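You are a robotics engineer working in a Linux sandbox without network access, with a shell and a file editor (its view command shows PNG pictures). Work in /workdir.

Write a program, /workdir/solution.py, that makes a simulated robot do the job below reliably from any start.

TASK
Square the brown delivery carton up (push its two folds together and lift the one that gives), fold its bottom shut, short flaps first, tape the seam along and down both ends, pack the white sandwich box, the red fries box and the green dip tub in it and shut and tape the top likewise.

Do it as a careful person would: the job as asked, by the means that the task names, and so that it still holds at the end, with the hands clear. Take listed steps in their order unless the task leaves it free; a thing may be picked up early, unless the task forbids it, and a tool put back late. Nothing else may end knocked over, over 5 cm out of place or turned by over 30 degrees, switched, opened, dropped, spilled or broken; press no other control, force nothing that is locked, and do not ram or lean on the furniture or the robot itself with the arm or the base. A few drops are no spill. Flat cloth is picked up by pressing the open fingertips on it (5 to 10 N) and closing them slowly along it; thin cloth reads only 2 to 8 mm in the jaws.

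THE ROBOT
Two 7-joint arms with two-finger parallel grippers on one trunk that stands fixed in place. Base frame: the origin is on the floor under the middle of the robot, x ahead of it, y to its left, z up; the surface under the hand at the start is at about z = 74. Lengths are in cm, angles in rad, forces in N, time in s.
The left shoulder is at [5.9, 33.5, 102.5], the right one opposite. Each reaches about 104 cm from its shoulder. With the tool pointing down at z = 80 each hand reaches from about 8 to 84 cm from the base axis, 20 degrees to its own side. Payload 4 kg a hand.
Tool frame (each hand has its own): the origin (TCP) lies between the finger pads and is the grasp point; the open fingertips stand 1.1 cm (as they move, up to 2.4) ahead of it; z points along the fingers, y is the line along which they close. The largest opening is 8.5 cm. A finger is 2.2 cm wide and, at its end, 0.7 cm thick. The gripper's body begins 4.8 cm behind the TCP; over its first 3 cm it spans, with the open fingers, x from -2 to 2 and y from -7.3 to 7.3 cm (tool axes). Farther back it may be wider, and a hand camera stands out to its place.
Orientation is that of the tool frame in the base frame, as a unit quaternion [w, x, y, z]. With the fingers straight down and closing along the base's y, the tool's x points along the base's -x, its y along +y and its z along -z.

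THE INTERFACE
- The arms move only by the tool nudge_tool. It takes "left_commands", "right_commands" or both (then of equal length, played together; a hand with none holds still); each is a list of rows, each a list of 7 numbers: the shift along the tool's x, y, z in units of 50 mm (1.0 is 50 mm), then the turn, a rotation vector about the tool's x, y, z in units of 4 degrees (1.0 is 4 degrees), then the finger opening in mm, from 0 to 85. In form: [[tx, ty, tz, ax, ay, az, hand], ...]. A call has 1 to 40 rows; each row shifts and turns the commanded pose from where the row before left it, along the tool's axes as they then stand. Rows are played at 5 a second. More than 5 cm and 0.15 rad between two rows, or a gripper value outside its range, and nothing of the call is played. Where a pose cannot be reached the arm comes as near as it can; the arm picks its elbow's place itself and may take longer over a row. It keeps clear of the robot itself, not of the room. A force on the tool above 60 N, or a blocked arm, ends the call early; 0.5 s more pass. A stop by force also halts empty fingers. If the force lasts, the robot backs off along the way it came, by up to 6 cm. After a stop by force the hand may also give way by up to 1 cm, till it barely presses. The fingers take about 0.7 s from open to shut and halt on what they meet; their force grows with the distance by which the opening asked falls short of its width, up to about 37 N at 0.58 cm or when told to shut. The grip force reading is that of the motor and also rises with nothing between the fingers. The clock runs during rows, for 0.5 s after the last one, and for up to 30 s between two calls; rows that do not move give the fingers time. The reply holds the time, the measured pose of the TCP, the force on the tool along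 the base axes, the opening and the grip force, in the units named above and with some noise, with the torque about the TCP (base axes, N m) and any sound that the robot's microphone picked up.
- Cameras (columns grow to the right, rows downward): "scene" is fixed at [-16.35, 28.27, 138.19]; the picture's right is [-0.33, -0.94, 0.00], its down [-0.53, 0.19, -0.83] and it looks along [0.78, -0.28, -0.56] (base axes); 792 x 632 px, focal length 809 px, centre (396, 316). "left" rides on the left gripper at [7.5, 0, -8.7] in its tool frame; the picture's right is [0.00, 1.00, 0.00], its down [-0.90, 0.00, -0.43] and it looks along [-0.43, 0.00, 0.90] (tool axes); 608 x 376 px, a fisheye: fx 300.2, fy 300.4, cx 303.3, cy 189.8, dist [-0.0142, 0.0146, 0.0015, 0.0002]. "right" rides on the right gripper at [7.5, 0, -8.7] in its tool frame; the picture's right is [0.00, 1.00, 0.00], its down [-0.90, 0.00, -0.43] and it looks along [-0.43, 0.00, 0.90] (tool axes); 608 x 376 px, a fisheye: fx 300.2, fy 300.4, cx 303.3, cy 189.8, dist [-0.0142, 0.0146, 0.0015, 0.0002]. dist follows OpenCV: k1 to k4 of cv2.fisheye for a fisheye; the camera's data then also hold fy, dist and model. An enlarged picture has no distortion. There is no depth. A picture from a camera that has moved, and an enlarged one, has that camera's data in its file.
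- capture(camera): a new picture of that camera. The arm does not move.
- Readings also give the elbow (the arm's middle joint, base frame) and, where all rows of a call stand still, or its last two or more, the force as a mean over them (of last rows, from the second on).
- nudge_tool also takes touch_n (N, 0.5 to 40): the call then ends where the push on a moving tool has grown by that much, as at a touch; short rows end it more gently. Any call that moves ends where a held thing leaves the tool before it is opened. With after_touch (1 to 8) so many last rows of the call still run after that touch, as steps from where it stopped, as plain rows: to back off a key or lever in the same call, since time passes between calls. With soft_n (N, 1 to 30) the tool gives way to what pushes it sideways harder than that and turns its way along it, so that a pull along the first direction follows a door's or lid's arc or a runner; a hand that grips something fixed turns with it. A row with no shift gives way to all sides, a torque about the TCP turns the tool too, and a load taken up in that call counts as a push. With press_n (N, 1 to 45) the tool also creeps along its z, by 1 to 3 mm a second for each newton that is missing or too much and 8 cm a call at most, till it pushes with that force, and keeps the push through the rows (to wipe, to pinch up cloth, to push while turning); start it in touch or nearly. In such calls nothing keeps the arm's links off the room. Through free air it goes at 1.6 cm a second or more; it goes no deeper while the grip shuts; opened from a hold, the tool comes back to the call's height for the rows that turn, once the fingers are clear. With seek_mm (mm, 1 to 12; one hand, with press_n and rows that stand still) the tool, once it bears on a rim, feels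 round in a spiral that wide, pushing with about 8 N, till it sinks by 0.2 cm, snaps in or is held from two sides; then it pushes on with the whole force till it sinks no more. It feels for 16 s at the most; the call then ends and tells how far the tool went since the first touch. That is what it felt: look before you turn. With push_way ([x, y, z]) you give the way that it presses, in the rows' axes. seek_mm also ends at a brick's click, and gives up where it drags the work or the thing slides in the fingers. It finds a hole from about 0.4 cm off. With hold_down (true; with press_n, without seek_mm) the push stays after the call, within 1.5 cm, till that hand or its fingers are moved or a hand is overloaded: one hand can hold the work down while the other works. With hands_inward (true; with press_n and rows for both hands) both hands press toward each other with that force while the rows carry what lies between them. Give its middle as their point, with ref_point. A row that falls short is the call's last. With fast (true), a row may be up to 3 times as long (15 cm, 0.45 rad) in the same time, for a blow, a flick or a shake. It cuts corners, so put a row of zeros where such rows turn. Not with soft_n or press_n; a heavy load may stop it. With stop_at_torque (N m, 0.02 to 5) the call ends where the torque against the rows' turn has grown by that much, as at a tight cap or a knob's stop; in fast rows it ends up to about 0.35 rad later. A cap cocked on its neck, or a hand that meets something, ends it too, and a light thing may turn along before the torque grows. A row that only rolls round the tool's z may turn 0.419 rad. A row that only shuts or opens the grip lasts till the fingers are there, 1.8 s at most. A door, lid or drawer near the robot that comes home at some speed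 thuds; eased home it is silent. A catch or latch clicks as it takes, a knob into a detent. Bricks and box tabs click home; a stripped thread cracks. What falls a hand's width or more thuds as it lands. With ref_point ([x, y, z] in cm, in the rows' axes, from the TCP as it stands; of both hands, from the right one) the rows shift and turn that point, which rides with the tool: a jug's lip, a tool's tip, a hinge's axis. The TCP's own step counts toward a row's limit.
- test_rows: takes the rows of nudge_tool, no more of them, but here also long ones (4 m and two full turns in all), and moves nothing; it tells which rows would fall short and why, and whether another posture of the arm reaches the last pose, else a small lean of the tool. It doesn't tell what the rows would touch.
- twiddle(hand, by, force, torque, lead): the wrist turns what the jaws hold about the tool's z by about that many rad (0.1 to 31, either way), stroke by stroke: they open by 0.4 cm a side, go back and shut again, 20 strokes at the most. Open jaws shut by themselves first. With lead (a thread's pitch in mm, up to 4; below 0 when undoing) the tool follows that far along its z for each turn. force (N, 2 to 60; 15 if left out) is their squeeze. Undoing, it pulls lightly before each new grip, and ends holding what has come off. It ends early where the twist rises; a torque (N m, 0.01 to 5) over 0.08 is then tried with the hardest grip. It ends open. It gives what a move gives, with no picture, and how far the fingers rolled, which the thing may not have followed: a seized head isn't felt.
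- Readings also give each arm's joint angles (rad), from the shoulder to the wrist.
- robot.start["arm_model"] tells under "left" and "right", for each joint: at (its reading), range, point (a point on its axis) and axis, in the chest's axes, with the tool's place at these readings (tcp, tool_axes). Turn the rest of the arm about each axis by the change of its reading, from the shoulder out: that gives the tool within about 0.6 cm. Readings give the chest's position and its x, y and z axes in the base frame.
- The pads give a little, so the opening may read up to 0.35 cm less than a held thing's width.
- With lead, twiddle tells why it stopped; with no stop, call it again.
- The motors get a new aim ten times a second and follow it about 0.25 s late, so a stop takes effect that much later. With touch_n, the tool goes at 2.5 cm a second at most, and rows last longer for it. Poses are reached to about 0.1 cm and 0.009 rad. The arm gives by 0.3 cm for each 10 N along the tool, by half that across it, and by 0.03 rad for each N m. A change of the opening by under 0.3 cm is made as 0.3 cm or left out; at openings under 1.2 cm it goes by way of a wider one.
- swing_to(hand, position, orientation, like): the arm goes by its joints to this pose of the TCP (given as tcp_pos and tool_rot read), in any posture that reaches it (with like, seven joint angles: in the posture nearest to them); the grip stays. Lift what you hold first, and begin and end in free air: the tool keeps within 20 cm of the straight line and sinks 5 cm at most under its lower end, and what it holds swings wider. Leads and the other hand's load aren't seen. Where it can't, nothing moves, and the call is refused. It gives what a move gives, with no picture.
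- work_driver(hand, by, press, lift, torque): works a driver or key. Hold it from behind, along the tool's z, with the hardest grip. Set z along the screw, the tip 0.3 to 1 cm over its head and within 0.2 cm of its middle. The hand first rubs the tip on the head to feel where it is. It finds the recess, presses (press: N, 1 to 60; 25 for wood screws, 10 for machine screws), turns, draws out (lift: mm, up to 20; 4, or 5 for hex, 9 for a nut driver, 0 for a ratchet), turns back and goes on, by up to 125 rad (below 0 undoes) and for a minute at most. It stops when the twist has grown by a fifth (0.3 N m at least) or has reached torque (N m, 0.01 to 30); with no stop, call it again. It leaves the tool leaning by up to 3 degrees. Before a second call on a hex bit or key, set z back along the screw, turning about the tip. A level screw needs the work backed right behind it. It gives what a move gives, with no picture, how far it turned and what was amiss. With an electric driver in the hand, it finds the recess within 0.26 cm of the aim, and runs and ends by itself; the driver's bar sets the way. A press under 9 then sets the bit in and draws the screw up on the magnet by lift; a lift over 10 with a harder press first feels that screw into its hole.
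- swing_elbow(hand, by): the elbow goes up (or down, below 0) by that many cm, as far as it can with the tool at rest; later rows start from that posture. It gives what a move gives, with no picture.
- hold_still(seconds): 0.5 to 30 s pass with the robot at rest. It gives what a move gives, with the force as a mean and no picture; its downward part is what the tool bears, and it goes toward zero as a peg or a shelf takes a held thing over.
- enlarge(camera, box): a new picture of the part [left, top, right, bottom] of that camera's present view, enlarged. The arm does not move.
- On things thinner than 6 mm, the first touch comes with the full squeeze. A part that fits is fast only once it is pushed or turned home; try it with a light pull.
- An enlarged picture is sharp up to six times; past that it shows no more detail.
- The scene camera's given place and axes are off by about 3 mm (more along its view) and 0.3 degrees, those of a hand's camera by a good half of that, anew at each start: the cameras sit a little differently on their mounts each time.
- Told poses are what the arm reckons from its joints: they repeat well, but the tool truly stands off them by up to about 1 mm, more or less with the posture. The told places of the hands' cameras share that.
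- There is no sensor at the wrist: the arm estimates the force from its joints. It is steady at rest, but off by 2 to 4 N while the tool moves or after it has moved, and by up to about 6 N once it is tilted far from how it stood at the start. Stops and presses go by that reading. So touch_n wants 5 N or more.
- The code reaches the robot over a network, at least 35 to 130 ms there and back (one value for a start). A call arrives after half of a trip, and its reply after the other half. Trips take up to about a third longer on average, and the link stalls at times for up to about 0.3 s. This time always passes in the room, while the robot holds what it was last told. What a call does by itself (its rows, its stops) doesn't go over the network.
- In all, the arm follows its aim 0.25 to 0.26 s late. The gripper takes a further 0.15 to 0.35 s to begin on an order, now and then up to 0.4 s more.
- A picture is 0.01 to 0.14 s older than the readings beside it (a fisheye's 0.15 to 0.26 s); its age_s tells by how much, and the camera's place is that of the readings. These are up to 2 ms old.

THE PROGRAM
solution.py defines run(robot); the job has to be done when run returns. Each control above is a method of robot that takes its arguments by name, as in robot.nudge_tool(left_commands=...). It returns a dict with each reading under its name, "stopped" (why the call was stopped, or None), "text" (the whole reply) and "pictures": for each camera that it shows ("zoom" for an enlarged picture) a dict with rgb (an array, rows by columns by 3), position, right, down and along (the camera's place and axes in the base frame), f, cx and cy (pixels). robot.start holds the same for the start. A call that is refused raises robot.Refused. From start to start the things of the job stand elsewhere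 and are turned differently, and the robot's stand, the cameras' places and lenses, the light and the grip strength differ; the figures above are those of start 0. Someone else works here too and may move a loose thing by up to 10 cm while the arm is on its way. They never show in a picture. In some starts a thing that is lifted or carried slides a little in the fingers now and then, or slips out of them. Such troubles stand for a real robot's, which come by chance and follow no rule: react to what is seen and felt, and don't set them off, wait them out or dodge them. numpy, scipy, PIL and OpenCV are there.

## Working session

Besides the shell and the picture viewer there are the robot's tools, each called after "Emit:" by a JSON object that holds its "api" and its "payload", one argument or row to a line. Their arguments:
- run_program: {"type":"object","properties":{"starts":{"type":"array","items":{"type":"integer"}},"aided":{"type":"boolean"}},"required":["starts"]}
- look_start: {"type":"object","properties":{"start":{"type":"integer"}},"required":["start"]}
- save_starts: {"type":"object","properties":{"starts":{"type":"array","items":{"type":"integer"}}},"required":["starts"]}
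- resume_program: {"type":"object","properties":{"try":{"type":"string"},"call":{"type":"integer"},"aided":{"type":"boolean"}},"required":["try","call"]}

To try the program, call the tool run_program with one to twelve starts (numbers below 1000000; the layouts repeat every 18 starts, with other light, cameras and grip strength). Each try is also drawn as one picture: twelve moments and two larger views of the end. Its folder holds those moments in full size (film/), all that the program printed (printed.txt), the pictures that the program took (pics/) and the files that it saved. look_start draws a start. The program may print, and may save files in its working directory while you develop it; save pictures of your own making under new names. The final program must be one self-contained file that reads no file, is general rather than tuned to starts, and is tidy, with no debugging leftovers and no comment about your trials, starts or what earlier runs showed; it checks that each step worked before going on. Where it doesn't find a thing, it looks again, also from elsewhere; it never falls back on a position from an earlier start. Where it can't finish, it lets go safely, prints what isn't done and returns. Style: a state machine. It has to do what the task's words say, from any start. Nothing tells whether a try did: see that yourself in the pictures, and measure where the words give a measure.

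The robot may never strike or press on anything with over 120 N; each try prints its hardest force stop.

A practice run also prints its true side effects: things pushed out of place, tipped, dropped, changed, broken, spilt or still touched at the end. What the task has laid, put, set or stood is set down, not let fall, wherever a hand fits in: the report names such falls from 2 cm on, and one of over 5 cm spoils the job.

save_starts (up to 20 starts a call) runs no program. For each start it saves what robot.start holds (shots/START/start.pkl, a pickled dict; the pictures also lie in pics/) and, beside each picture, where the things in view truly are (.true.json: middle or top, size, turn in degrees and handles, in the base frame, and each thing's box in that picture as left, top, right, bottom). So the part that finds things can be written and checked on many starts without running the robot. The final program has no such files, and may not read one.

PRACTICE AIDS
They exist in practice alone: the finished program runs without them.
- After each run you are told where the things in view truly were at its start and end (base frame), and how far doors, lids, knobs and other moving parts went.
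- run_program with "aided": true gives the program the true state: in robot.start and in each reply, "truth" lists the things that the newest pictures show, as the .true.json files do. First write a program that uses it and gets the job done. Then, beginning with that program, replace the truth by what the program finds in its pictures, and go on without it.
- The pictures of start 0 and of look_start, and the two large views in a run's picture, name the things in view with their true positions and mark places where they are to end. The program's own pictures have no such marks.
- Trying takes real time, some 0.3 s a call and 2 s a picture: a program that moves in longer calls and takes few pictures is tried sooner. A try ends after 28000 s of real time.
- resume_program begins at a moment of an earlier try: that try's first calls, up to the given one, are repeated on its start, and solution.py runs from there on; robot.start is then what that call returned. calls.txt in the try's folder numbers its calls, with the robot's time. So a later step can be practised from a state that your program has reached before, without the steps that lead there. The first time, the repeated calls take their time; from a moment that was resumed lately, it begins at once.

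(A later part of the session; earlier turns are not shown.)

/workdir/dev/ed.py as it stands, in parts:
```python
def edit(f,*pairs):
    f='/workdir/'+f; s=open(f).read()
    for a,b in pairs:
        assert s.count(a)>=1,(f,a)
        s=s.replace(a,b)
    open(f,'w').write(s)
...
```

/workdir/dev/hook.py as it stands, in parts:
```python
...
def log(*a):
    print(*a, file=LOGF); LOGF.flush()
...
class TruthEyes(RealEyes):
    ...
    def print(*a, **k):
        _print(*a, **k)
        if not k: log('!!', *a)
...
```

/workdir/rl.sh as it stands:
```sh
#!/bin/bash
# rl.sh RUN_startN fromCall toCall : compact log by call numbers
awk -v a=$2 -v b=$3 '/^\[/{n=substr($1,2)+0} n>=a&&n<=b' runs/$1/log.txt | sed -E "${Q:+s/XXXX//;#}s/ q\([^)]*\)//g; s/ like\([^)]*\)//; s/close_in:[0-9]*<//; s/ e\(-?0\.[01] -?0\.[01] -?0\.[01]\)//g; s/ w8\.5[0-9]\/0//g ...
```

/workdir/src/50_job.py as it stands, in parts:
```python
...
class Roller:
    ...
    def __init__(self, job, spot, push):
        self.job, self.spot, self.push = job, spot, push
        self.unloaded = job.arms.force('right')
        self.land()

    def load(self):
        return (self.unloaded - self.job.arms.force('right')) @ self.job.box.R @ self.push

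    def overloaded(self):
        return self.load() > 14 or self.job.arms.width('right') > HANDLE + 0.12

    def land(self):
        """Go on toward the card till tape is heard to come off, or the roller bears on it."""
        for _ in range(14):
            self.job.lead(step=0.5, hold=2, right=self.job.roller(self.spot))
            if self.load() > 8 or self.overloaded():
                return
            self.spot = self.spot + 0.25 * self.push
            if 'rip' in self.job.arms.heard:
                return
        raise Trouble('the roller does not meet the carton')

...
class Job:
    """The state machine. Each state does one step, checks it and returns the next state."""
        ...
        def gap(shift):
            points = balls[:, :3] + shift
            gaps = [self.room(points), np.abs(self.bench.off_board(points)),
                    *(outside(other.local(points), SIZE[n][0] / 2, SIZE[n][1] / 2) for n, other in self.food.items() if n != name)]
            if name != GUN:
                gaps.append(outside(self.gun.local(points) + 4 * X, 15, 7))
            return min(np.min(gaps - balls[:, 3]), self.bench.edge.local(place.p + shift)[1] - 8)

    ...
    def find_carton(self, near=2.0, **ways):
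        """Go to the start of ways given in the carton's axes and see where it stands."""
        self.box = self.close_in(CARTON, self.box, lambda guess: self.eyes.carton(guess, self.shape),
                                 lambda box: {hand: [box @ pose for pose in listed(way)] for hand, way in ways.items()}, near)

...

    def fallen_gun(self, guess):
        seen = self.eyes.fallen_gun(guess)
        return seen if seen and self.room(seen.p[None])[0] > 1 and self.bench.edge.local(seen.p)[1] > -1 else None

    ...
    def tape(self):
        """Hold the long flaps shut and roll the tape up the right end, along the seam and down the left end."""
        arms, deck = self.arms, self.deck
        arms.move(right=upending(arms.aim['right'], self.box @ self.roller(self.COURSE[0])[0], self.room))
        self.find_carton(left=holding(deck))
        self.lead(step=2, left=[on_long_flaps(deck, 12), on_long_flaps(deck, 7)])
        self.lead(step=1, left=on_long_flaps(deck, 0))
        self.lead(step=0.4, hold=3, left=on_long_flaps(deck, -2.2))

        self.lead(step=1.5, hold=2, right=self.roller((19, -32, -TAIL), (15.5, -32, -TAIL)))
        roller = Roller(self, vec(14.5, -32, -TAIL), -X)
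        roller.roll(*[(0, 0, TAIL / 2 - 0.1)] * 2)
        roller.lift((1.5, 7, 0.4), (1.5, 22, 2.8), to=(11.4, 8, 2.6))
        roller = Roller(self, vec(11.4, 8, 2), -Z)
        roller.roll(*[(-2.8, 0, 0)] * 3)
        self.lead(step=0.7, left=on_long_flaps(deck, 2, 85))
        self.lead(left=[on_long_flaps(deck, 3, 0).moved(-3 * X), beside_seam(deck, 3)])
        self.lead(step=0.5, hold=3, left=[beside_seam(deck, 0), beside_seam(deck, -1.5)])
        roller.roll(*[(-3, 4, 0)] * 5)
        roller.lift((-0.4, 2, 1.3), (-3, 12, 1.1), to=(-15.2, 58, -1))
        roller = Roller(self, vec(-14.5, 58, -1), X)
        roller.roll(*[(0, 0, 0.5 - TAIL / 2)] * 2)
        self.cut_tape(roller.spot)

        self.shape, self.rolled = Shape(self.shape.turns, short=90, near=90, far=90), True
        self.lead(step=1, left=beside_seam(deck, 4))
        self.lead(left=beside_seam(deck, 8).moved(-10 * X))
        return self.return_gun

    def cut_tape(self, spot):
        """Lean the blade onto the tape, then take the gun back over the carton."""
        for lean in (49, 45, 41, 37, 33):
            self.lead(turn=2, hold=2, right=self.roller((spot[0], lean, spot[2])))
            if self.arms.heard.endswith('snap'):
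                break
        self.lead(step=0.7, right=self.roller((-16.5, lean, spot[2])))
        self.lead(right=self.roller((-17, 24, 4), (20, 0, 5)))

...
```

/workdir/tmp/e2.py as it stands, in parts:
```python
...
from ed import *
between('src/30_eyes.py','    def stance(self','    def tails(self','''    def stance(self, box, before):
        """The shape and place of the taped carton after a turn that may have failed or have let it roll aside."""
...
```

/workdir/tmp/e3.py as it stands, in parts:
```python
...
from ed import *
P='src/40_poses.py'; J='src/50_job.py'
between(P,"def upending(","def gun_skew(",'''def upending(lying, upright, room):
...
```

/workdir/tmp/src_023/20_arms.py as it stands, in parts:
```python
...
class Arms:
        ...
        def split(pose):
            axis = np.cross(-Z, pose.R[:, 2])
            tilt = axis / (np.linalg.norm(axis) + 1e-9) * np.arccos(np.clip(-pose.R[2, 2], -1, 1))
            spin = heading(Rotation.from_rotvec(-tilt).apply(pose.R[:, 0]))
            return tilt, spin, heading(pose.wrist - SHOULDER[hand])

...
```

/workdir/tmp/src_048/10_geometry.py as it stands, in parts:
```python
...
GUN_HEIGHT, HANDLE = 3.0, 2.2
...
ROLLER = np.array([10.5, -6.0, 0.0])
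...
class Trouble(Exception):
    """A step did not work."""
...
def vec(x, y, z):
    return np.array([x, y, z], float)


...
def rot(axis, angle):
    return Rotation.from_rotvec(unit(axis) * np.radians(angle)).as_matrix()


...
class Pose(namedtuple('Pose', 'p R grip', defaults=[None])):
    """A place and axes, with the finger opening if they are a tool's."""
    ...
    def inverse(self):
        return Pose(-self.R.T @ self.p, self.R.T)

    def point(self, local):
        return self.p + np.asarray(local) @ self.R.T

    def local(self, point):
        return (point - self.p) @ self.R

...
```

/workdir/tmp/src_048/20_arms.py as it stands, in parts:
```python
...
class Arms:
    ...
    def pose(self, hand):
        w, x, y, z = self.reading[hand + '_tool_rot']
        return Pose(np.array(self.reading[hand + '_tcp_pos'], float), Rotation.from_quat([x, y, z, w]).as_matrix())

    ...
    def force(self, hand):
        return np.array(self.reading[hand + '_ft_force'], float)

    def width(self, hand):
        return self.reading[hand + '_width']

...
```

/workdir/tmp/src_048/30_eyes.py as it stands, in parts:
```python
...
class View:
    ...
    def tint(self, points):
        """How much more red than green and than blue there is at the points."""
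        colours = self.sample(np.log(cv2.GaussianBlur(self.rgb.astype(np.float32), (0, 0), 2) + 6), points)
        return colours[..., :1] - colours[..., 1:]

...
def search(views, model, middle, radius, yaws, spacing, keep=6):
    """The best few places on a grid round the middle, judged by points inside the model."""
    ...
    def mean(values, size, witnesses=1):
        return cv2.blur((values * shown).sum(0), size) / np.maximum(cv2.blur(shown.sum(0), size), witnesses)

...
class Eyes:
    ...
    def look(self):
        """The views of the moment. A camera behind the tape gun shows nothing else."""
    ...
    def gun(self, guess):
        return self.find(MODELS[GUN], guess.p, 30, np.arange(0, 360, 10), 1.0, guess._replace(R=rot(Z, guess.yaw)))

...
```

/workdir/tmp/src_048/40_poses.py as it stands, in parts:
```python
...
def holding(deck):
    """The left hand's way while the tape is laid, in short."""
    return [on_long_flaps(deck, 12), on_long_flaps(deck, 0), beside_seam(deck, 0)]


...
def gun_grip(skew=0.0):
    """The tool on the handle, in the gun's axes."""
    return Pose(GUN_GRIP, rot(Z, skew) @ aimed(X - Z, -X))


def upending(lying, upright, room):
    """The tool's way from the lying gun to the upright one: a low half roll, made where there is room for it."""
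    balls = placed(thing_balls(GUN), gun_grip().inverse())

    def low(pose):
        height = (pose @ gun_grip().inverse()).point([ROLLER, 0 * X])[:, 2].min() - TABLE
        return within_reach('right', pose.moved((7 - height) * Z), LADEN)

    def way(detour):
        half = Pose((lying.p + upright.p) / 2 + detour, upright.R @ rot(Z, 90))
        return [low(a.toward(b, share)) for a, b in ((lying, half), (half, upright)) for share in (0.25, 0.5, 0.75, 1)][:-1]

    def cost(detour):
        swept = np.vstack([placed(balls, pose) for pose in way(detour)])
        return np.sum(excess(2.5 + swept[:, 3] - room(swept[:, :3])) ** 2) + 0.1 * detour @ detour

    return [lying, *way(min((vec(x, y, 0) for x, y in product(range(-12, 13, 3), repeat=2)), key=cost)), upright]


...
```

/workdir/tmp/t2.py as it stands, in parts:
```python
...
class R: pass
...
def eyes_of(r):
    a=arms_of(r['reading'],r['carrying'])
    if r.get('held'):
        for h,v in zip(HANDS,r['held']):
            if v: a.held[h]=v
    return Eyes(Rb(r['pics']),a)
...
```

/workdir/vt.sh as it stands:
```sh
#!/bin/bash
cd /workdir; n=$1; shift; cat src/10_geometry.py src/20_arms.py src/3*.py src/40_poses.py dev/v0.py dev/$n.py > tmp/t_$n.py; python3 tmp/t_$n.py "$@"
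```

View /workdir/tmp/m.png

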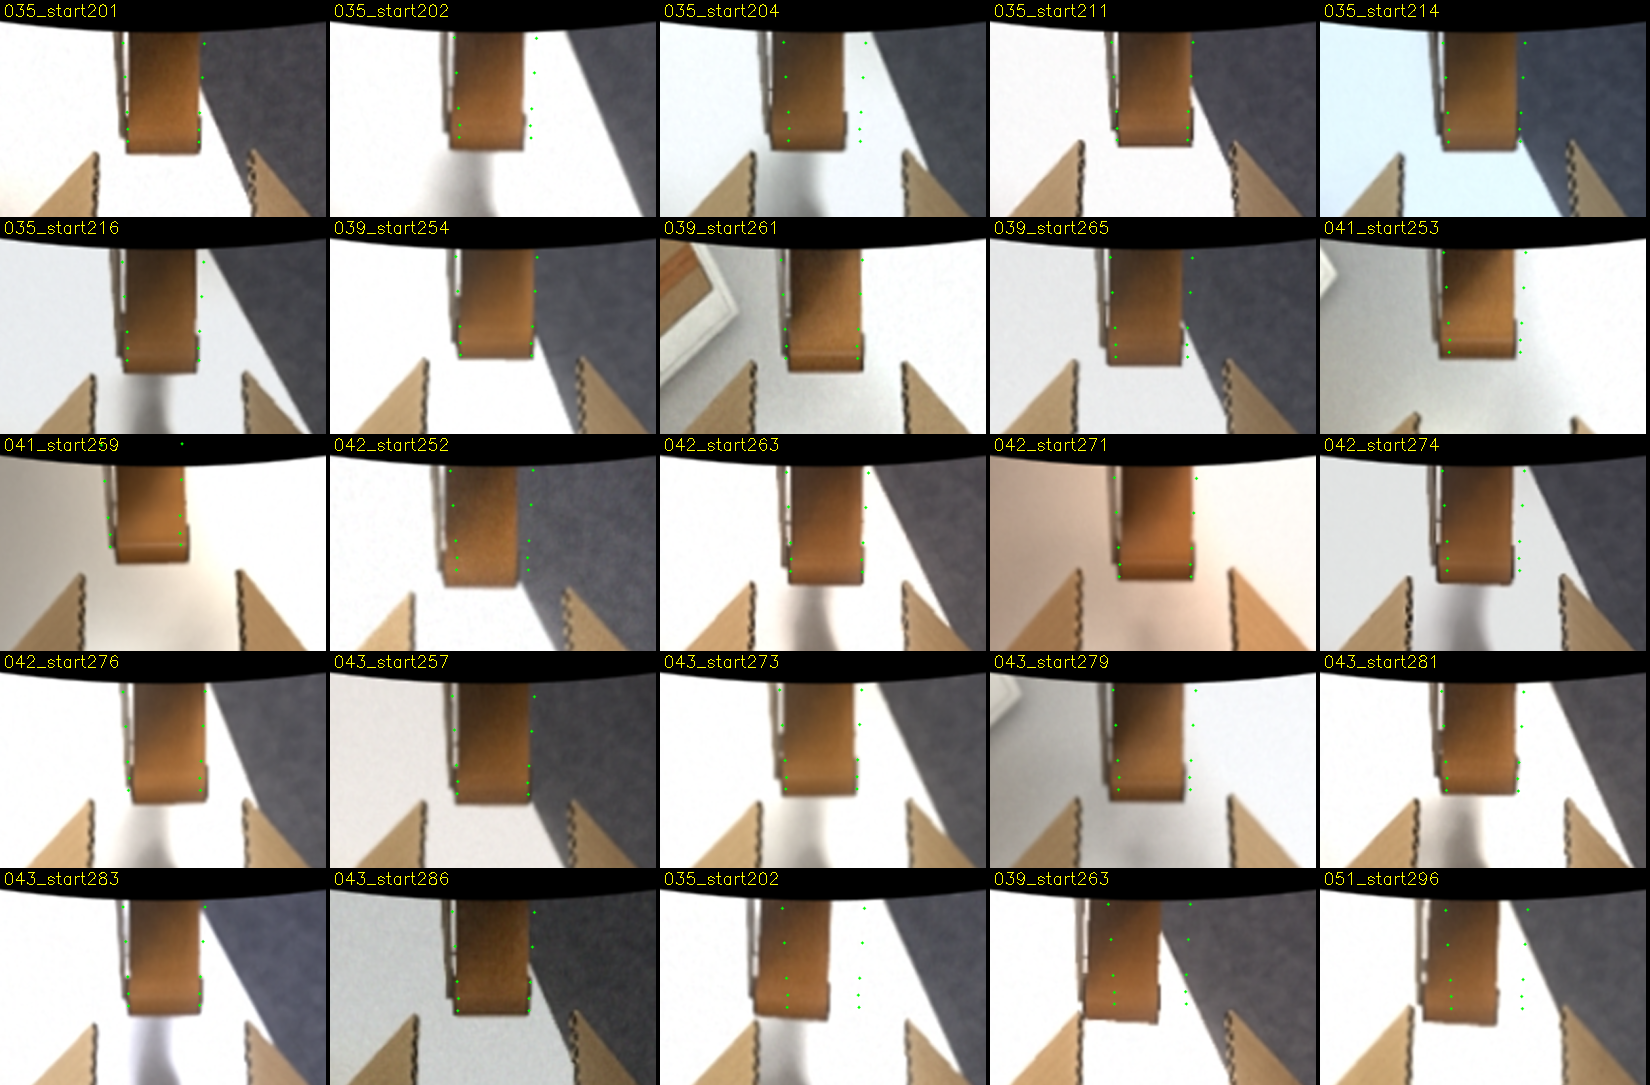

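```bash
cd /workdir && cp -r src tmp/src_051 && python - <<'E'
import sys; sys.path.insert(0,'dev')
from ed import edit
edit('src/30_eyes.py',('''    def fallen_gun(self, guess):
''','''    def nose_offset(self, gun):
        """How far aside, along the roll's axis, the left camera sees the tape on the nose of the held gun."""
        across = np.linspace(-8, 8, 161)
        tints = self.look()[1].tint(gun.point([[vec(x, ROLLER[1], z) for z in across] for x in (5, 7, 9)])).sum(2).mean(0)
        return across[np.convolve(tints - np.median(tints), np.ones(49), 'same').argmax()]

    def fallen_gun(self, guess):
'''))
E
cat > dev/v63.py <<'E'
out=[]
for f in pickle.load(open('tmp/upright.pkl','rb')):
    r=load(f); e=eyes_of(r); G=e.arms.pose('right')@gun_grip().inverse(); t=r['truth']['red tape gun']
    c=G.local(np.array(t['centre'])); h=G.local(np.array(t['handles'][0])); s=(c[2]-h[2])/(c[0]-h[0]); true=c[2]+s*(7-c[0])
    o=e.nose_offset(G); out.append((true,o,np.degrees(s),np.degrees(o/21)))
    if abs(o-true)>.35 or abs(true)>.7: print(f[5:],np.round(out[-1],2))
out=np.array(out); print((out[:,1]-out[:,0]).mean(),(out[:,1]-out[:,0]).std(),np.abs(out[:,2]-out[:,3]).max())
E
./vt.sh v63
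sed -n '/def set_down/,/def finish/p' src/50_job.py; sed -n '/def recover/,/def deck/p' src/50_job.py
grep -hE "land:|roll:" runs/0[345]*/log.txt | grep -oE "ROL.* w2\.[0-9]+/[0-9]+( q\([^)]*\))?( \['heard: rip)?" | sed -E "s/.* w(2\.[0-9]+)\/([0-9]+).*heard.*/\1 rip/; s/.* w(2\.[0-9]+)\/.*/\1 -/" | sort | uniq -c | awk '$2>2.22' | tr '\n' ';'
```

```text
035_start202/look_0372_carton.pkl [-1.97 -2.   -5.42 -5.46]
035_start203/look_0117_carton.pkl [-0.27  0.1  -0.16  0.27]
035_start204/look_0365_carton.pkl [-1.21 -1.2  -0.46 -3.27]
035_start209/look_0114_carton.pkl [-0.07  0.3  -0.42  0.82]
035_start214/look_0377_carton.pkl [-0.87 -1.1  -2.38 -3.  ]
035_start215/look_0131_carton.pkl [-0.82 -0.7  -0.57 -1.91]
039_start259/look_0123_carton.pkl [0.03 0.4  0.21 1.09]
039_start263/look_0112_carton.pkl [-1.63 -1.7  -4.48 -4.64]
039_start263/look_0205_carton.pkl [-0.92 -0.9  -2.48 -2.46]
042_start252/look_0347_carton.pkl [-0.24 -0.6  -0.09 -1.64]
042_start274/look_0121_carton.pkl [-0.78 -0.6  -2.27 -1.64]
042_start275/look_0117_carton.pkl [-1.35 -1.   -3.87 -2.73]
043_start284/look_0153_carton.pkl [-0.92 -1.3  -2.52 -3.55]
051_start296/look_0119_carton.pkl [-1.79 -1.7  -4.79 -4.64]
0.030908819879005373 0.18775705287312194 2.814903529236025
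    def set_down(self, hand, place, height=7):
        """Put what a hand carries at the place and lift the hand off it."""
        arms = self.arms
        tool, reach = place @ arms.held[hand], LADEN if arms.carrying[hand] == GUN else REACH
        arms.travel(**{hand: [within_reach(hand, tool.moved(height * Z), reach), tool]})
        arms.move(step=1.2, **{hand: within_reach(hand, tool.moved(3 * Z), reach)})
        arms.move(step=0.5, hold=2, touch=12, **{hand: [tool.moved(0.8 * Z), tool.moved(0.4 * Z), tool]})
        self.release(hand)
        tool = arms.aim[hand]
        arms.move(step=1.5, hold=1, **{hand: [over(tool, 3), within_reach(hand, over(tool, 7), REACH)]})

    def put_back(self):
        """Set down what the hands hold where it came from."""
        for hand, thing in self.arms.carrying.items():
            if thing:
                self.set_down(hand, gun_rest(self.gun_home) if thing == GUN else self.food[thing])

    def release(self, hand):
        self.arms.carrying[hand] = None
        self.arms.set_fingers(hand, max(50, 10 * self.arms.width(hand) + 8))

    # -------------------------------------------------------------------------------------- ending

    def finish(self):
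    def recover(self, state, trouble):
        """Get clear of everything; then try the step again, or give up."""
        step = state.__name__, self.shape.turns, len(self.food)
        self.setbacks[step] += 1
        if isinstance(trouble, Slip) and trouble.thing == GUN:
            self.gun = Pose.on_table(*trouble.place.p[:2], self.gun.yaw, GUN_HEIGHT)
        elif isinstance(trouble, Slip):
            self.food[trouble.thing] = Pose.on_table(*trouble.place.p[:2], trouble.place.yaw)
        try:
            self.back_off()
        except (Trouble, self.robot.Refused) as more:
            print(f'back_off: {more}')
        if state == self.give_up:
            return None
        if self.setbacks[step] >= self.ATTEMPTS:
            return self.give_up
        if state in (self.fetch_gun, self.tape, self.return_gun, self.lift_gun, self.push_gun, self.slide_gun, self.overturn_gun):
            return self.return_gun if self.arms.carrying['right'] else self.locate_gun
        if state in (self.check_square, self.draw_in, self.turn) and self.shape.turns == LYING:
            return self.square if state == self.check_square else self.check_square
        if state in (self.turn, self.fold_short, self.fold_long):
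            self.interrupted = state
            return self.locate_carton
        if state == self.inspect:
            return self.inspect if self.rolled else self.fetch_gun
        if state in (self.pack, self.put_in, self.pass_on, self.slide_food):
            return self.pack if any(self.arms.carrying.values()) else self.locate_food
        return state

    # ------------------------------------------------------------------------------------- helpers

    @property
    def deck(self):
      2 2.23 rip;     12 2.24 -;     24 2.24 rip;      2 2.25 rip;      1 2.27 -;      1 2.27 rip;      8 2.28 -;      7 2.28 rip;      1 2.31 -;      2 2.32 rip;      1 2.37 -;      2 2.41 rip;
```

```bash
cd /workdir && python - <<'E'
import sys; sys.path.insert(0,'dev')
from ed import edit
edit('src/40_poses.py',('''def upending(lying, upright, room):
''','''def swivelled(offset):
    """The gun, in its own former axes, once it has swivelled in the fingers till its nose is so far aside."""
    axes = rot(Y, -np.degrees(offset / 21))
    return Pose(14 * (axes @ X - X), axes)


def upending(lying, upright, room):
'''))
edit('src/50_job.py',('''        self.find_carton(left=holding(deck))
''','''        self.find_carton(left=holding(deck))
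        self.check_grip()
'''),('''    def cut_tape(self, spot):
''','''    def check_grip(self):
        """See how the gun sits in the fingers, so that its roller comes square and in the middle onto the seam."""
        arms = self.arms
        offset = self.eyes.nose_offset(arms.aim['right'] @ arms.held['right'].inverse())
        if abs(offset) > 3.5:
            raise Trouble('the tape gun sits askew in the fingers')
        arms.held['right'] = swivelled(offset).inverse() @ arms.held['right']

    def cut_tape(self, spot):
'''),('''        self.unloaded = job.arms.force('right')
''','''        self.unloaded, self.width = job.arms.force('right'), job.arms.width('right')
'''),('''        return self.load() > 14 or self.job.arms.width('right') > HANDLE + 0.12
''','''        """Whether the roller bears hard, or the handle begins to pry the fingers open."""
        return self.load() > 14 or self.job.arms.width('right') > self.width + 0.06
'''))
E
python - <<'E'
import re,glob
from collections import Counter
c=Counter()
for f in sorted(glob.glob('/workdir/runs/0[345]*/log.txt')):
    base=None
    for l in open(f):
        m=re.search(r'ROL.* w(2\.\d+)/(\d+)',l)
        if not m: continue
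        w=float(m[1])
        if ' land:' in l or ' roll:' in l:
            d=round(w-base,2); c[d]+=1
            if d>.055: print(f[14:26],l[:26],base,w,m[2],'rip' in l)
        else: base=w
print(sorted(c.items()))
E
cat > tmp/x_grip.py <<'E'

_cg = Job.check_grip
def check_grip(self):
    was = self.arms.held['right']; _cg(self); log('   grip', was.gap(self.arms.held['right']))
Job.check_grip = check_grip
E
./build.sh log tmp/x_grip.py 051_start296:115 stop=turn
```

```text
035_start201 [172] 380s roll:31<tape:45 2.21 2.27 29 True
035_start202 [402] 848s roll:31<tape:46 2.2 2.28 27 True
039_start263 [128] 286s roll:31<tape:50 2.2 2.28 36 True
041_start261 [248] 592s land:20<tape:52 2.2 2.28 26 False
041_start261 [249] 594s roll:31<tape:52 2.2 2.32 27 True
041_start261 [250] 596s roll:31<tape:52 2.2 2.32 27 True
043_start284 [193] 443s roll:31<tape:53 2.2 2.28 20 True
043_start284 [194] 445s roll:31<tape:53 2.2 2.28 20 True
051_start296 [131] 310s land:20<tape:54 2.2 2.27 23 False
051_start296 [132] 311s land:20<tape:54 2.2 2.31 22 False
051_start296 [133] 312s land:20<tape:54 2.2 2.37 23 False
051_start296 [134] 314s roll:31<tape:54 2.2 2.41 23 True
051_start296 [135] 316s roll:31<tape:54 2.2 2.41 23 True
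[(0.0, 2560), (0.02, 2), (0.03, 9), (0.04, 16), (0.06, 1), (0.07, 1), (0.08, 5), (0.11, 1), (0.12, 2), (0.17, 1), (0.21, 2)]
2309 lines
```

Emit:
{"api": "resume_program", "payload": {
  "try": "051_start296",
  "call": 115,
  "aided": true
}}

```text
start 296: the program ran to its end; ended at 414 s after 62 calls; force stops 0; side effects: none; picture: runs/052_start296/film.png
truly, at the start (base frame, cm): brown delivery carton middle [60.6, -10.1, 74.2], turned -53.0 degrees; white sandwich box middle [52.6, 12.3, 77.3], turned -135.0 degrees; brown delivery carton inside top [57.0, -12.8, 82.8], turned -53.0 degrees; red fries box middle [46.1, 19.2, 77.2], turned -140.0 degrees; green dip tub middle [40.0, 25.8, 77.1], turned -137.0 degrees; black order board middle [46.5, 18.9, 74.6], turned -137.0 degrees; brown delivery carton front bottom flap middle [53.0, -15.7, 74.2], turned to 0.0 degrees (shut 90.0, open 0.0); brown delivery carton left bottom flap middle [51.2, -12.7, 74.9], turned to 0.0 degrees (shut 90.0, open 0.0); brown delivery carton back bottom flap middle [63.1, -29.4, 75.2], turned to 0.0 degrees (shut 90.0, open 0.0); brown delivery carton left wall middle [58.5, -7.3, 74.9], turned to 2.0 degrees (shut 90.0, open 0.0); brown delivery carton right bottom flap middle [65.6, -31.9, 74.5], turned to -0.0 degrees (shut 90.0, open 0.0); brown delivery carton left top flap middle [65.7, -1.9, 74.9], turned to 0.0 degrees (shut 90.0, open 0.0); brown delivery carton back wall middle [70.7, -23.8, 75.2], turned to 178.0 degrees (shut 90.0, open 0.0); brown delivery carton right wall middle [72.8, -26.6, 74.5], turned to 2.0 degrees (shut 90.0, open 0.0); brown delivery carton front top flap middle [68.1, -4.5, 74.2], turned to 0.0 degrees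 (shut 90.0, open 0.0); brown delivery carton back top flap middle [78.2, -18.2, 75.2], turned to 0.0 degrees (shut 90.0, open 0.0)
truly, at the end (base frame, cm): brown delivery carton middle [56.2, -21.9, 87.6], turned -63.0 degrees; white sandwich box middle [52.6, 12.3, 77.3], turned -135.0 degrees; brown delivery carton inside top [63.9, -18.1, 92.1], turned -63.0 degrees; red fries box middle [46.1, 19.2, 77.2], turned -140.0 degrees; green dip tub middle [40.0, 25.8, 77.1], turned -137.0 degrees; brown delivery carton left wall middle [58.5, -7.2, 87.6], turned to 89.8 degrees (shut 90.0, open 0.0); brown delivery carton right bottom flap middle [67.5, -25.1, 92.3], turned to 90.0 degrees (shut 90.0, open 0.0); brown delivery carton left bottom flap middle [60.4, -11.0, 92.3], turned to 90.0 degrees (shut 90.0, open 0.0); brown delivery carton right wall middle [69.4, -29.0, 87.6], turned to 89.8 degrees (shut 90.0, open 0.0); brown delivery carton front bottom flap middle [60.0, -20.0, 92.7], turned to 90.2 degrees (shut 90.0, open 0.0); brown delivery carton back bottom flap middle [67.9, -16.1, 92.7], turned to 90.3 degrees (shut 90.0, open 0.0); brown delivery carton left top flap middle [58.5, -7.2, 78.7], turned to 0.0 degrees (shut 90.0, open 0.0); brown delivery carton right top flap middle [69.4, -29.0, 78.7], turned to -0.0 degrees (shut 90.0, open 0.0); brown delivery carton back wall middle [71.7, -14.2, 87.6], turned to 90.2 degrees (shut 90.0, open 0.0); black order board middle [46.5, 18.9, 74.6], turned -137.0 degrees; brown delivery carton front top flap middle [56.2, -21.9, 78.3], turned to 0.2 degrees (shut 90.0, open 0.0)
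truly, parts that move: brown delivery carton front bottom flap turns from 90 (shut) to 0 (open) degrees: 0 at the start, 0 to 90.3 on the way, 90.2 at the end; brown delivery carton left bottom flap turns from 90 (shut) to 0 (open) degrees: 0 at the start, 0 to 128.8 on the way, 90 at the end; brown delivery carton back bottom flap turns from 90 (shut) to 0 (open) degrees: 0 at the start, 0 to 90.3 on the way, 90.3 at the end; brown delivery carton left wall turns from 90 (shut) to 0 (open) degrees: 2 at the start, 2 to 135 on the way, 89.8 at the end; brown delivery carton right bottom flap turns from 90 (shut) to 0 (open) degrees: -0 at the start, -0 to 128.6 on the way, 90 at the end; brown delivery carton left top flap turns from 90 (shut) to 0 (open) degrees: 0 at the start, 0 to 0 on the way, 0 at the end; brown delivery carton back wall turns from 90 (shut) to 0 (open) degrees: 178 at the start, 45 to 178 on the way, 90.2 at the end; brown delivery carton right wall turns from 90 (shut) to 0 (open) degrees: 2 at the start, 2 to 135 on the way, 89.8 at the end
```

```bash
cd /workdir; ./rl.sh 052_start296 0 70 | cut -c1-175
```

```text
>> tape at call 0
[1] 286s tape:536 |r e(-1.8 -7.2 27.3) F(1 -2 -3) ROL(22.85 -0.01 -4.51) w2.20/23  d(0.2 0.1) -0 in(-4.0 1.7 5.3)
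[2] 289s find_carton:211 |l p(-5.5 -0.0 32.6) F(1 2 2) w8.00/0  d(0.2 0.1) -0 in(-4.0 1.8 5.3)
   see carton  (63.6 -17.8) -64 err(-0.3 -0.1) -0.2 (0.96 0.76 55273.80) 2.0s
   grip (np.float64(0.380372308567555), np.float64(4.638229770106659))
[5] 292s tape:539 |l p(-5.5 0.0 27.6) e(-0.1 0.1 -5.0) F(2 3 3) w8.00/0  d(0.3 0.1) 0 in(-4.0 1.8 5.3)
[6] 295s tape:540 |l p(-5.2 -0.0 21.6) e(0.2 -0.0 -6.0) F(0 1 13) w8.20/3  d(0.3 0.2) 0 in(-4.0 1.7 5.3)
[7] 298s tape:541 |l p(-5.2 -0.0 20.2) e(0.3 -0.0 -0.4) F(1 -0 23) w8.48/9  d(0.3 0.2) 0 in(-4.0 1.7 5.3)
[8] 300s tape:543 |r e(-1.1 -0.6 -3.7) F(1 -3 -5) ROL(15.50 0.02 -4.51) w2.20/23  d(0.3 0.2) 0 in(-3.9 1.7 5.3)
[9] 302s land:21<tape:544 |r e(-1.0 0.0 0.1) F(2 -1 -3) ROL(14.53 0.00 -4.52) w2.20/22  d(0.3 0.2) 0 in(-4.0 1.7 5.3)
[10] 303s land:21<tape:544 |r e(-0.2 0.0 0.2) F(3 -1 -3) ROL(14.44 -0.07 -4.56) w2.20/23
[11] 304s land:21<tape:544 |r F(4 -1 -2) ROL(14.37 -0.06 -4.67) w2.20/22  d(0.3 0.2) 0 in(-4.0 1.8 5.4)
[12] 305s land:21<tape:544 |r e(0.1 -0.1 0.2) F(5 -0 -3) ROL(14.37 -0.10 -4.69) w2.20/22  d(0.3 0.2) 0 in(-4.0 1.8 5.3)
[13] 307s land:21<tape:544 |r e(0.2 -0.1 0.2) F(6 -1 -2) ROL(14.33 -0.05 -4.75) w2.20/22  d(0.3 0.2) 0 in(-3.9 1.8 5.3)
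[14] 308s land:21<tape:544 |r e(0.3 -0.1 0.2) F(6 -2 -2) ROL(14.26 -0.04 -4.77) w2.20/22  d(0.3 0.2) 0 in(-4.0 1.8 5.3)
[15] 309s land:21<tape:544 |r e(0.4 -0.1 0.2) F(7 -2 -2) ROL(14.22 -0.02 -4.85) w2.20/23
[16] 310s land:21<tape:544 |r e(0.5 -0.2 0.3) F(8 -2 -2) ROL(14.12 0.01 -4.87) w2.24/23
[17] 312s land:21<tape:544 |r e(0.5 -0.2 0.3) F(8 -3 -2) ROL(13.98 0.02 -4.93) w2.27/22  d(0.3 0.2) 0 in(-4.0 1.9 5.3)
[18] 314s roll:32<tape:545 |r e(0.6 -0.2 2.3) F(8 -3 -3) ROL(13.65 -0.16 -2.78) w2.37/23 ['rip']  d(0.3 0.2) 0 in(-4.0 2.0 5.3)
[19] 315s roll:32<tape:545 |r e(0.7 -0.2 2.3) F(8 -3 -4) ROL(13.71 -0.22 -0.53) w2.37/23 ['rip']
[20] 322s lift:42<tape:546 |r e(-14.1 -0.1 8.4) F(1 -2 5) ROL(11.35 -0.10 3.21) w2.20/23 ['rip']  d(0.3 0.2) 0 in(-4.6 1.7 6.1)
   SLIDE tape gun (-4.0 1.7 5.3) -> (-4.6 1.7 6.1)
[21] 323s land:21<tape:547 |r e(-0.0 -0.0 0.6) F(1 -2 11) ROL(11.43 0.14 3.18) w2.20/23  d(0.3 0.2) 0 in(-4.7 1.7 6.1)
[22] 324s land:21<tape:547 |r e(-0.0 0.0 1.2) F(1 -2 13) ROL(11.46 0.24 3.17) w2.20/23
[23] 327s roll:32<tape:548 |r e(-2.7 -0.0 1.4) F(3 -3 12) ROL(8.95 0.26 3.15) w2.20/24 ['rip']  d(0.3 0.2) 0 in(-4.7 1.8 6.1)
[24] 329s roll:32<tape:548 |r e(-2.7 -0.1 1.4) F(2 -0 11) ROL(6.19 0.23 3.16) w2.20/23 ['rip']  d(0.3 0.2) 0 in(-4.7 1.7 6.1)
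[25] 331s roll:32<tape:548 |r e(-2.7 -0.1 1.4) F(3 -2 11) ROL(3.36 0.22 3.17) w2.20/23 ['rip']
[26] 333s tape:549 |l p(-5.5 -0.1 22.7) e(-0.0 -0.1 4.3) F(0 2 0)
[27] 335s tape:550 |l p(-7.2 6.7 24.3) e(-1.7 6.7 1.7) F(1 3 2)
[28] 338s tape:551 |l p(-7.3 6.7 21.2) e(-0.1 0.0 -3.0) F(-4 2 20)
[29] 341s roll:32<tape:552 |r e(-4.4 -0.0 1.3) F(3 -1 11) ROL(0.36 0.23 3.14) w2.20/23 ['rip']  d(0.2 0.2) 0 in(-4.7 1.7 6.1)
[30] 344s roll:32<tape:552 |r e(-4.3 -0.1 1.2) F(0 -2 10) ROL(-2.58 0.19 3.07) w2.20/22 ['rip, rip']  d(0.3 0.2) 0 in(-4.7 1.8 6.1)
[31] 346s roll:32<tape:552 |r e(-4.3 -0.2 1.0) F(2 -2 9) ROL(-5.52 0.06 3.01) w2.20/23 ['rip']
[32] 349s roll:32<tape:552 |r e(-4.3 -0.2 0.8) F(3 -2 8) ROL(-8.50 0.05 2.96) w2.20/23 ['rip']  d(0.3 0.2) 0 in(-4.7 1.8 6.0)
[33] 352s roll:32<tape:552 |r e(-4.2 -0.2 0.6) F(2 0 9) ROL(-11.48 -0.04 2.87) w2.20/23 ['rip, rip']  d(0.3 0.2) 0 in(-4.7 1.7 6.0)
[34] 358s lift:42<tape:553 |r e(-11.8 -0.1 -8.3) F(-1 -2 -4) ROL(-15.26 -0.18 -0.81) w2.20/23  d(0.3 0.2) 0 in(-4.8 1.7 6.1)
[35] 359s land:21<tape:554 |r e(0.6 -0.1 0.2) F(-3 -1 -3) ROL(-14.78 -0.19 -0.99) w2.20/23  d(0.3 0.2) 0 in(-4.7 1.6 6.2)
[36] 360s land:21<tape:554 |r e(-0.0 -0.2 0.3) F(-4 -1 -3) ROL(-14.79 -0.17 -1.02) w2.20/23 ['rip']  d(0.3 0.2) 0 in(-4.7 1.7 6.1)
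[37] 362s roll:32<tape:555 |r e(-0.1 -0.2 -1.6) F(-4 -2 -1) ROL(-14.66 -0.19 -2.96) w2.20/23 ['rip']  d(0.4 0.2) 0 in(-4.7 1.6 6.1)
[38] 364s roll:32<tape:555 |r e(-0.3 -0.2 -1.6) F(-5 -0 -2) ROL(-14.63 -0.19 -4.75) w2.20/23  d(0.4 0.2) 0 in(-4.7 1.7 6.1)
[39] 365s land:21<roll:38 |r e(-0.2 -0.2 0.2) F(-5 -1 -2) ROL(-14.57 -0.19 -4.77) w2.20/23  d(0.4 0.2) 0 in(-4.8 1.6 6.1)
[40] 366s land:21<roll:38 |r e(-0.3 -0.3 0.3) F(-5 -1 -2) ROL(-14.46 -0.19 -4.81) w2.20/23  d(0.4 0.3) 0 in(-4.8 1.6 6.1)
[41] 368s land:21<roll:38 |r e(-0.3 -0.2 0.3) F(-5 -0 -2) ROL(-14.25 -0.11 -4.85) w2.27/22  d(0.4 0.3) 0 in(-4.9 1.5 6.0)
[42] 370s cut_tape:574<tape:556 |r e(2.0 -0.2 2.4) F(-5 -2 -4) ROL(-13.88 -0.19 -4.71) w2.31/23  d(0.5 0.2) 0 in(-4.9 1.4 6.1)
[43] 371s cut_tape:574<tape:556 |r e(0.9 -0.2 1.0) F(-4 -3 -4) ROL(-13.84 -0.16 -4.65) w2.31/22 ['snap']  d(0.5 0.2) 0 in(-4.9 1.5 6.0)
[44] 372s cut_tape:577<tape:556 |r e(-3.2 -0.1 0.1) F(-2 -3 -5) ROL(-16.43 -0.22 -4.47) w2.20/22  d(0.5 0.2) 0 in(-4.8 1.6 6.1)
[45] 377s cut_tape:578<tape:556 |r e(51.5 -0.1 13.2) F(2 -2 -4) ROL(20.19 -0.07 5.09) w2.20/24  d(0.5 0.2) 0 in(-4.8 1.7 6.1)
[46] 379s tape:559 |l p(-7.3 6.7 25.3) e(-0.0 0.1 5.6) F(0 2 0)  d(0.4 0.2) 1 in(-4.8 1.7 6.2)
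[47] 380s tape:560 |l p(-17.3 6.8 29.4) e(-10.0 0.1 4.1) F(-0 2 1)
>> return_gun at call 47
[48] 387s return_gun:585 |r p(30.5 5.3 7.0) e(7.3 5.7 -36.7) F(1 -3 -3) w2.20/23  d(0.4 0.2) 1 in(-4.7 1.8 6.2)
[49] 391s set_down:706<return_gun:586 |r p(30.8 5.7 7.3) e(0.4 0.1 0.3) F(1 -3 -4) w2.20/23  d(0.4 0.2) 1 in(-4.7 1.7 6.3)
[50] 392s set_down:707<return_gun:586 |r p(30.7 6.0 6.4) e(-0.1 0.3 -0.9) F(2 -3 -3) w2.20/23  d(0.4 0.2) 1 in(-4.7 1.8 6.2)
[51] 395s set_down:708<return_gun:586 |r p(33.5 8.4 3.5) e(2.8 2.4 -2.9) F(2 -3 -4) w2.20/22  d(0.4 0.2) 1 in(-4.7 1.7 6.3)
[52] 397s release:721<set_down:709 |r p(33.5 8.4 3.5) F(2 -3 -0) w4.97/0  d(0.4 0.2) 1
[53] 398s set_down:711<return_gun:586 |r p(33.5 8.5 10.5) e(-0.0 0.1 7.1) F(2 -3 1) w4.97/0
   see gun  (91.5 -34.3) 47 err(-0.2 0.1) -0.0 (0.80 0.99 11498.00) 3.9s
>> inspect at call 56
[57] 406s watch:216<inspect:593 |r p(17.9 -5.0 31.0) e(-15.6 -13.3 20.6) F(3 -1 -1)
[58] 412s watch:216<inspect:593 swing_to |l p(-23.0 -2.0 25.9) e(-5.7 -8.7 -3.4) F(2 3 3)
[59] 414s watch:216<inspect:593 |l p(-23.0 -2.0 25.9) F(2 3 3) w8.48/0
   see likeliest  (1, 90, 90, 90, 90)  1.1s
   see taped  True  0.1s
>> turn at call 62
```

```bash
cd /workdir && cat > tmp/mine.py <<'E'
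import re,glob,numpy as np
rows=[]
for f in sorted(glob.glob('/workdir/runs/0[345]*/log.txt')):
    if int(f[14:17])<35: continue
    L=[l for l in open(f) if 'ROL' in l]
    P=[]
    for l in L:
        m=re.search(r'^\[(\d+)\] \d+s (\w+).*? e\(([^)]*)\) F\(([^)]*)\) ROL\(([^)]*)\) M\(([^)]*)\) w(\d\.\d+)/(\d+)',l)
        if not m: continue
        v=lambda s:np.array(s.split(),float)
        P.append(dict(n=int(m[1]),k=m[2],e=v(m[3]),F=v(m[4]),R=v(m[5]),M=v(m[6]),w=float(m[7]),g=int(m[8]),rip='rip' in l.split('=>')[0].split('heard')[-1] and 'heard' in l,snap='snap' in l))
    i=0
    while i<len(P):
        p=P[i]
        if p['k']=='land' and P[i-1]['k']=='tape' and p['R'][0]>13:
            b=P[i-1]; j=i; s=''
            while j<len(P) and P[j]['k'] in('land','roll') :
                q=P[j]; dm=b['M'][1]-q['M'][1]
                if dm>.15 or q['k']=='roll': s+=f" {'R' if q['k']=='roll' else ''}{dm:.2f}{'*' if q['rip'] else ''}{'!' if q['snap'] else ''}"+(f"[{q['w']-b['w']:.2f}]" if q['w']>b['w']+.01 else '')
                j+=1
            print(f[14:17],f[23:26],'g',b['g'],s); i=j
        else: i+=1
E
python tmp/mine.py | sort -k4,4n | cut -c1-150
```

```text
042 274 g 20  0.33 0.68 0.61* R0.61*[0.03] R0.81*[0.03]
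042 274 g 20  0.36 0.46 0.49* R0.72* R0.49*[0.03]
043 284 g 20  0.28 0.16 0.21 0.73 0.80 1.01* R1.11*[0.04] R1.05*[0.04]
043 272 g 21  0.16 0.28 0.46 0.55 0.84* R0.74* R0.85*
043 279 g 21  0.18 0.18* R0.67* R0.76*
035 209 g 22  0.31 0.39* R0.50* R0.60*
043 279 g 22  0.27 0.47 0.61* R0.82* R1.10*
042 270 g 23  0.32 0.43* R0.79* R0.69*
051 296 g 23  0.20 0.33 0.48 0.77 0.86 0.93 1.00[0.07] 1.04[0.11] 1.09[0.17] R1.39*[0.21] R1.16*[0.21]
052 296 g 23  0.40 0.66 0.74 0.98 1.13 1.27 1.34[0.04] 1.43[0.07] R1.37*[0.17] R1.06*[0.17]
042 270 g 24  0.44 0.48* R0.78* R0.69*
043 280 g 24  0.16 0.23 0.34 0.45* R0.75* R0.77*
043 280 g 24  0.28 0.33 0.28 0.45 0.65* R0.69* R0.90*
041 260 g 25  0.22 0.23 0.16 0.17 0.15 0.54 0.67* R0.90* R0.55*
035 202 g 26  0.28 0.38 0.63 0.75 0.91 R0.88*![0.04] R0.73*[0.04]
035 202 g 26  0.32 0.48 0.65* R0.74* R0.60*
035 202 g 27  0.43 0.53* R0.89* R0.62*
041 261 g 27  0.41 0.41 0.47 0.71 1.11[0.04] 1.25[0.04] 1.34[0.04] 1.37[0.08] R1.06*[0.12] R1.00*[0.12]
035 201 g 28  0.35* R0.50* R0.64*
035 215 g 28  0.28 0.48* R0.79* R-0.05*
039 261 g 28  0.42 0.50 0.60* R0.85* R0.82*
039 265 g 28  0.27 0.23 0.25 0.56 0.72* R0.74* R0.82*
035 201 g 29  0.23 0.49 0.75 0.85 1.04 1.10 1.06[0.03] R0.93*[0.03] R0.92*[0.06]
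043 282 g 30  0.24 0.23 0.25 0.68 0.79* R0.83* R0.98*
043 282 g 30  0.29 0.45 0.83* R0.93* R1.05*
039 264 g 31  0.46 0.82* R0.60* R0.80*
039 266 g 31  0.24 0.48 0.44 0.56* R1.01* R0.84*
041 256 g 31  0.21 0.27 0.43* R0.62* R0.89*
035 211 g 32  0.20 0.21 0.50 0.64* R1.18* R1.08*
035 211 g 33  0.35 0.68* R0.76* R0.61*
043 283 g 33  0.18 0.40 0.45* R0.76*! R0.63*
043 283 g 33  0.35 0.54* R0.57* R0.74*
035 208 g 34  0.23 0.31 0.54 0.74* R0.77* R0.91*
035 208 g 34  0.44 0.50 0.63* R0.99* R1.05*
042 277 g 35  0.23 0.55 0.81* R0.71* R0.77*
043 257 g 35  0.38 0.50 0.64* R1.04* R0.92*
035 214 g 36  0.16 0.36 0.48* R0.51* R0.58*
035 214 g 36  0.16 0.42 0.62 0.71* R0.89* R1.00*
039 252 g 36  0.37 0.45* R0.78* R0.72*
039 257 g 36  0.26 0.49 0.78* R0.98* R0.83*
039 263 g 36  0.24 0.49* R0.85* R0.25*
039 263 g 36  0.24 0.61 0.60 0.70 0.91 1.17 1.24 1.40 R1.40[0.04] 1.56[0.04] R1.38*[0.08]
041 252 g 36  0.28 0.30 0.41 0.43 0.32 0.40 0.62 0.84* R0.74* R0.57*
042 252 g 36  0.28 0.46 0.57 0.60 0.83* R1.09* R1.04*
042 252 g 36  0.33 0.40 0.49* R0.82* R0.77*
042 257 g 36  0.18 0.44 0.59 0.71* R0.92* R0.92*
042 263 g 36  0.36 0.57* R0.61* R0.72*
042 277 g 36  0.31 0.52 0.67* R0.88* R0.81*
043 257 g 36  0.16 0.46 0.72* R0.88* R1.22*
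035 216 g 37  0.23 0.51* R0.74* R0.38*
035 216 g 37  0.25 0.56 1.01* R0.87* R0.84*
042 263 g 37  0.21 0.26 0.64 0.93* R0.87* R0.97*
042 278 g 37  0.41 0.61* R0.87* R-0.21*
043 278 g 37  0.19 0.46 0.64* R0.82* R0.27*
042 275 g 38  0.31 0.50 0.51 0.43 0.71 0.78* R1.13* R1.19*
043 278 g 38  0.29 0.40* R0.77* R0.68*
039 250 g 39  0.22 0.36 0.47* R0.87* R0.77*
039 253 g 39  0.49 0.62 0.69 0.91 1.10 1.24 1.34 R1.42* R1.23*
041 253 g 39  0.18 0.50* R0.88* R0.91*
042 273 g 39  0.23 0.46 0.82* R1.10* R1.03*
042 275 g 39  0.28 0.57 0.70* R0.81* R0.86*
043 281 g 39  0.22 0.45 0.56 0.87* R1.04* R-0.04*
043 281 g 39  0.33 0.55 0.72* R0.94* R1.12*
043 285 g 39  0.50 0.54* R0.79* R0.54*
043 286 g 39  0.15 0.37* R0.76* R0.61*
043 286 g 39  0.25 0.63 0.74* R0.88* R0.78*
035 204 g 40  0.29 0.41 0.68* R1.03* R0.70*
035 204 g 40  0.34 0.31 0.74* R0.78* R0.81*
039 259 g 40  0.38 0.58 0.77* R1.02* R1.06*
041 259 g 40  0.53* R0.83* R0.79*
042 273 g 40  0.32 0.38 0.45* R0.83* R0.41*
043 273 g 40  0.22 0.20 0.43 0.75* R0.82* R0.08*
043 273 g 40  0.27 0.39* R0.50* R-0.14*
043 285 g 40  0.31 0.44 0.58* R0.68* R0.72*
035 203 g 41  0.20* R0.48 0.62* R0.93*
035 203 g 41  0.31* R0.58* R0.75*
035 213 g 41  0.16 0.16 0.44* R0.58* R0.38*
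039 254 g 41  0.40 0.60 0.63* R0.75* R0.36*
035 213 g 42  0.19 0.22 0.21 0.27 0.83 0.89* R1.06* R0.26*
039 255 g 43  0.32 0.62 0.58* R0.74* R0.72*
042 271 g 43  0.45 0.60* R0.73* R0.89*
042 271 g 43  0.65 0.72* R0.80* R0.92*
042 276 g 43  0.22 0.51 0.69* R0.89* R0.48*
042 276 g 43  0.25 0.38 0.56* R0.88* R0.89*
```

```bash
cd /workdir && sed -n '/def force/,/def width/p' src/20_arms.py && python - <<'E'
import sys; sys.path.insert(0,'dev')
from ed import edit
edit('src/20_arms.py',('''    def width(self, hand):
''','''    def moment(self, hand):
        return np.array(self.reading[hand + '_moment'])

    def width(self, hand):
'''))
edit('src/50_job.py',('''        self.unloaded, self.width = job.arms.force('right'), job.arms.width('right')
''','''        self.force, self.moment, self.width = job.arms.force('right'), job.arms.moment('right'), job.arms.width('right')
'''),('''        return (self.unloaded - self.job.arms.force('right')) @ self.job.box.R @ self.push
''','''        return (self.force - self.job.arms.force('right')) @ self.job.box.R @ self.push

    def leverage(self):
        """The moment with which the load twists the handle in the fingers, in N m."""
        return abs((self.moment - self.job.arms.moment('right')) @ self.job.box.R[:, 1])
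'''),('''            if self.load() > 8 or self.overloaded():
''','''            if self.load() > 8 or self.leverage() > 0.8 or self.overloaded():
'''))
E
sed -n '/^class Roller/,/^class Job/p' src/50_job.py; grep -n "_ft_force" dev/*.py | cut -c1-140
python - <<'E'
import re,glob,numpy as np
for lo,hi,name in ((-20,-13,'left end'),(-12.5,12,'top')):
  out=[]
  for f in sorted(glob.glob('/workdir/runs/04*/log.txt')+glob.glob('/workdir/runs/039*/log.txt')):
    P=[]
    for l in open(f):
        m=re.search(r'^\[(\d+)\] \d+s (\w+).*? e\(([^)]*)\) F\(([^)]*)\) ROL\(([^)]*)\) M\(([^)]*)\) w(\d\.\d+)/(\d+)',l)
        if m: P.append(dict(k=m[2],R=np.array(m[5].split(),float),M=float(m[6].split()[1]),rip="heard: rip" in l))
    for i,p in enumerate(P):
        if p['k']=='land' and P[i-1]['k']=='lift' and lo<p['R'][0]<hi:
            j=i; s=[]
            while j<len(P) and P[j]['k']=='land': s.append(P[j]['M']-P[i-1]['M']); j+=1
            out.append((s[0],s[-1],max(np.abs(s[:-1]),default=0),P[j-1]['rip']))
  o=np.array(out); print(name,len(o),'first',np.percentile(o[:,0],[0,10,50,90,100]).round(2),'last',np.percentile(o[:,1],[0,10,50,90,100]).round(2),'before',np.sort(o[:,2])[-10:].round(2),o[:,3].mean())
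E
```

```text
    def force(self, hand):
        return np.array(self.reading[hand + '_ft_force'], float)

    def width(self, hand):
class Roller:
    """The tape gun's roller on one face of the carton. A spot is its x, the gun's lean and its height over the top."""

    def __init__(self, job, spot, push):
        self.job, self.spot, self.push = job, spot, push
        self.force, self.moment, self.width = job.arms.force('right'), job.arms.moment('right'), job.arms.width('right')
        self.land()

    def load(self):
        return (self.force - self.job.arms.force('right')) @ self.job.box.R @ self.push

    def leverage(self):
        """The moment with which the load twists the handle in the fingers, in N m."""
        return abs((self.moment - self.job.arms.moment('right')) @ self.job.box.R[:, 1])

    def overloaded(self):
        """Whether the roller bears hard, or the handle begins to pry the fingers open."""
        return self.load() > 14 or self.job.arms.width('right') > self.width + 0.06

    def land(self):
        """Go on toward the card till tape is heard to come off, or the roller bears on it."""
        for _ in range(14):
            self.job.lead(step=0.5, hold=2, right=self.job.roller(self.spot))
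            if self.load() > 8 or self.leverage() > 0.8 or self.overloaded():
                return
            self.spot = self.spot + 0.25 * self.push
            if 'rip' in self.job.arms.heard:
                return
        raise Trouble('the roller does not meet the carton')

    def roll(self, *strokes):
        """Roll on by strokes, pressing just so hard that tape comes off in each."""
        for stroke in strokes:
            self.job.lead(step=0.6, hold=2, right=self.job.roller(self.spot, self.spot + stroke))
            self.spot = self.spot + stroke
            if self.overloaded():
                self.spot = self.spot - 0.2 * self.push
            elif 'rip' not in self.job.arms.heard:
                self.spot = self.spot + 0.25 * self.push
                self.land()

    def lift(self, *offsets, to):
        """Leave the face and go round the corner."""
        self.job.lead(step=0.7, turn=5, hold=2, right=self.job.roller(*(self.spot + offset for offset in offsets), to))


class Job:
dev/dry.py:24:            r.update({h+'_tcp_pos':p[0],h+'_tool_rot':[w,x,y,z],h+'_joint angles':s.q[h],h+'_elbow':P[0,3],h+'_width':wd,h+'_f
dev/dry2.py:24:            r.update({h+'_tcp_pos':p[0],h+'_tool_rot':[w,x,y,z],h+'_joint angles':s.q[h],h+'_elbow':P[0,3],h+'_width':wd,h+'_
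dev/hook.py:73:                    o += f" |{h[0]} p{f3(B.local(p))} e{f3((p - aim.p) @ B.R)} F{f3(np.array(r[h + '_ft_force']) @ B.R, 0)}"
dev/lib.py:39:    def force(s, h): return np.array(s.last[h + '_ft_force'], float)
left end 61 first [-0.39 -0.24 -0.08  0.06  0.2 ] last [-0.03  0.29  0.44  0.67  0.79] before [0.5  0.51 0.52 0.52 0.57 0.59 0.64 0.66 0.66 0.76] 1.0
top 61 first [-0.36 -0.16 -0.05  0.14  0.23] last [-0.35 -0.18 -0.04  0.13  0.26] before [0.23 0.24 0.24 0.24 0.26 0.26 0.28 0.31 0.36 0.4 ] 0.8524590163934426
```

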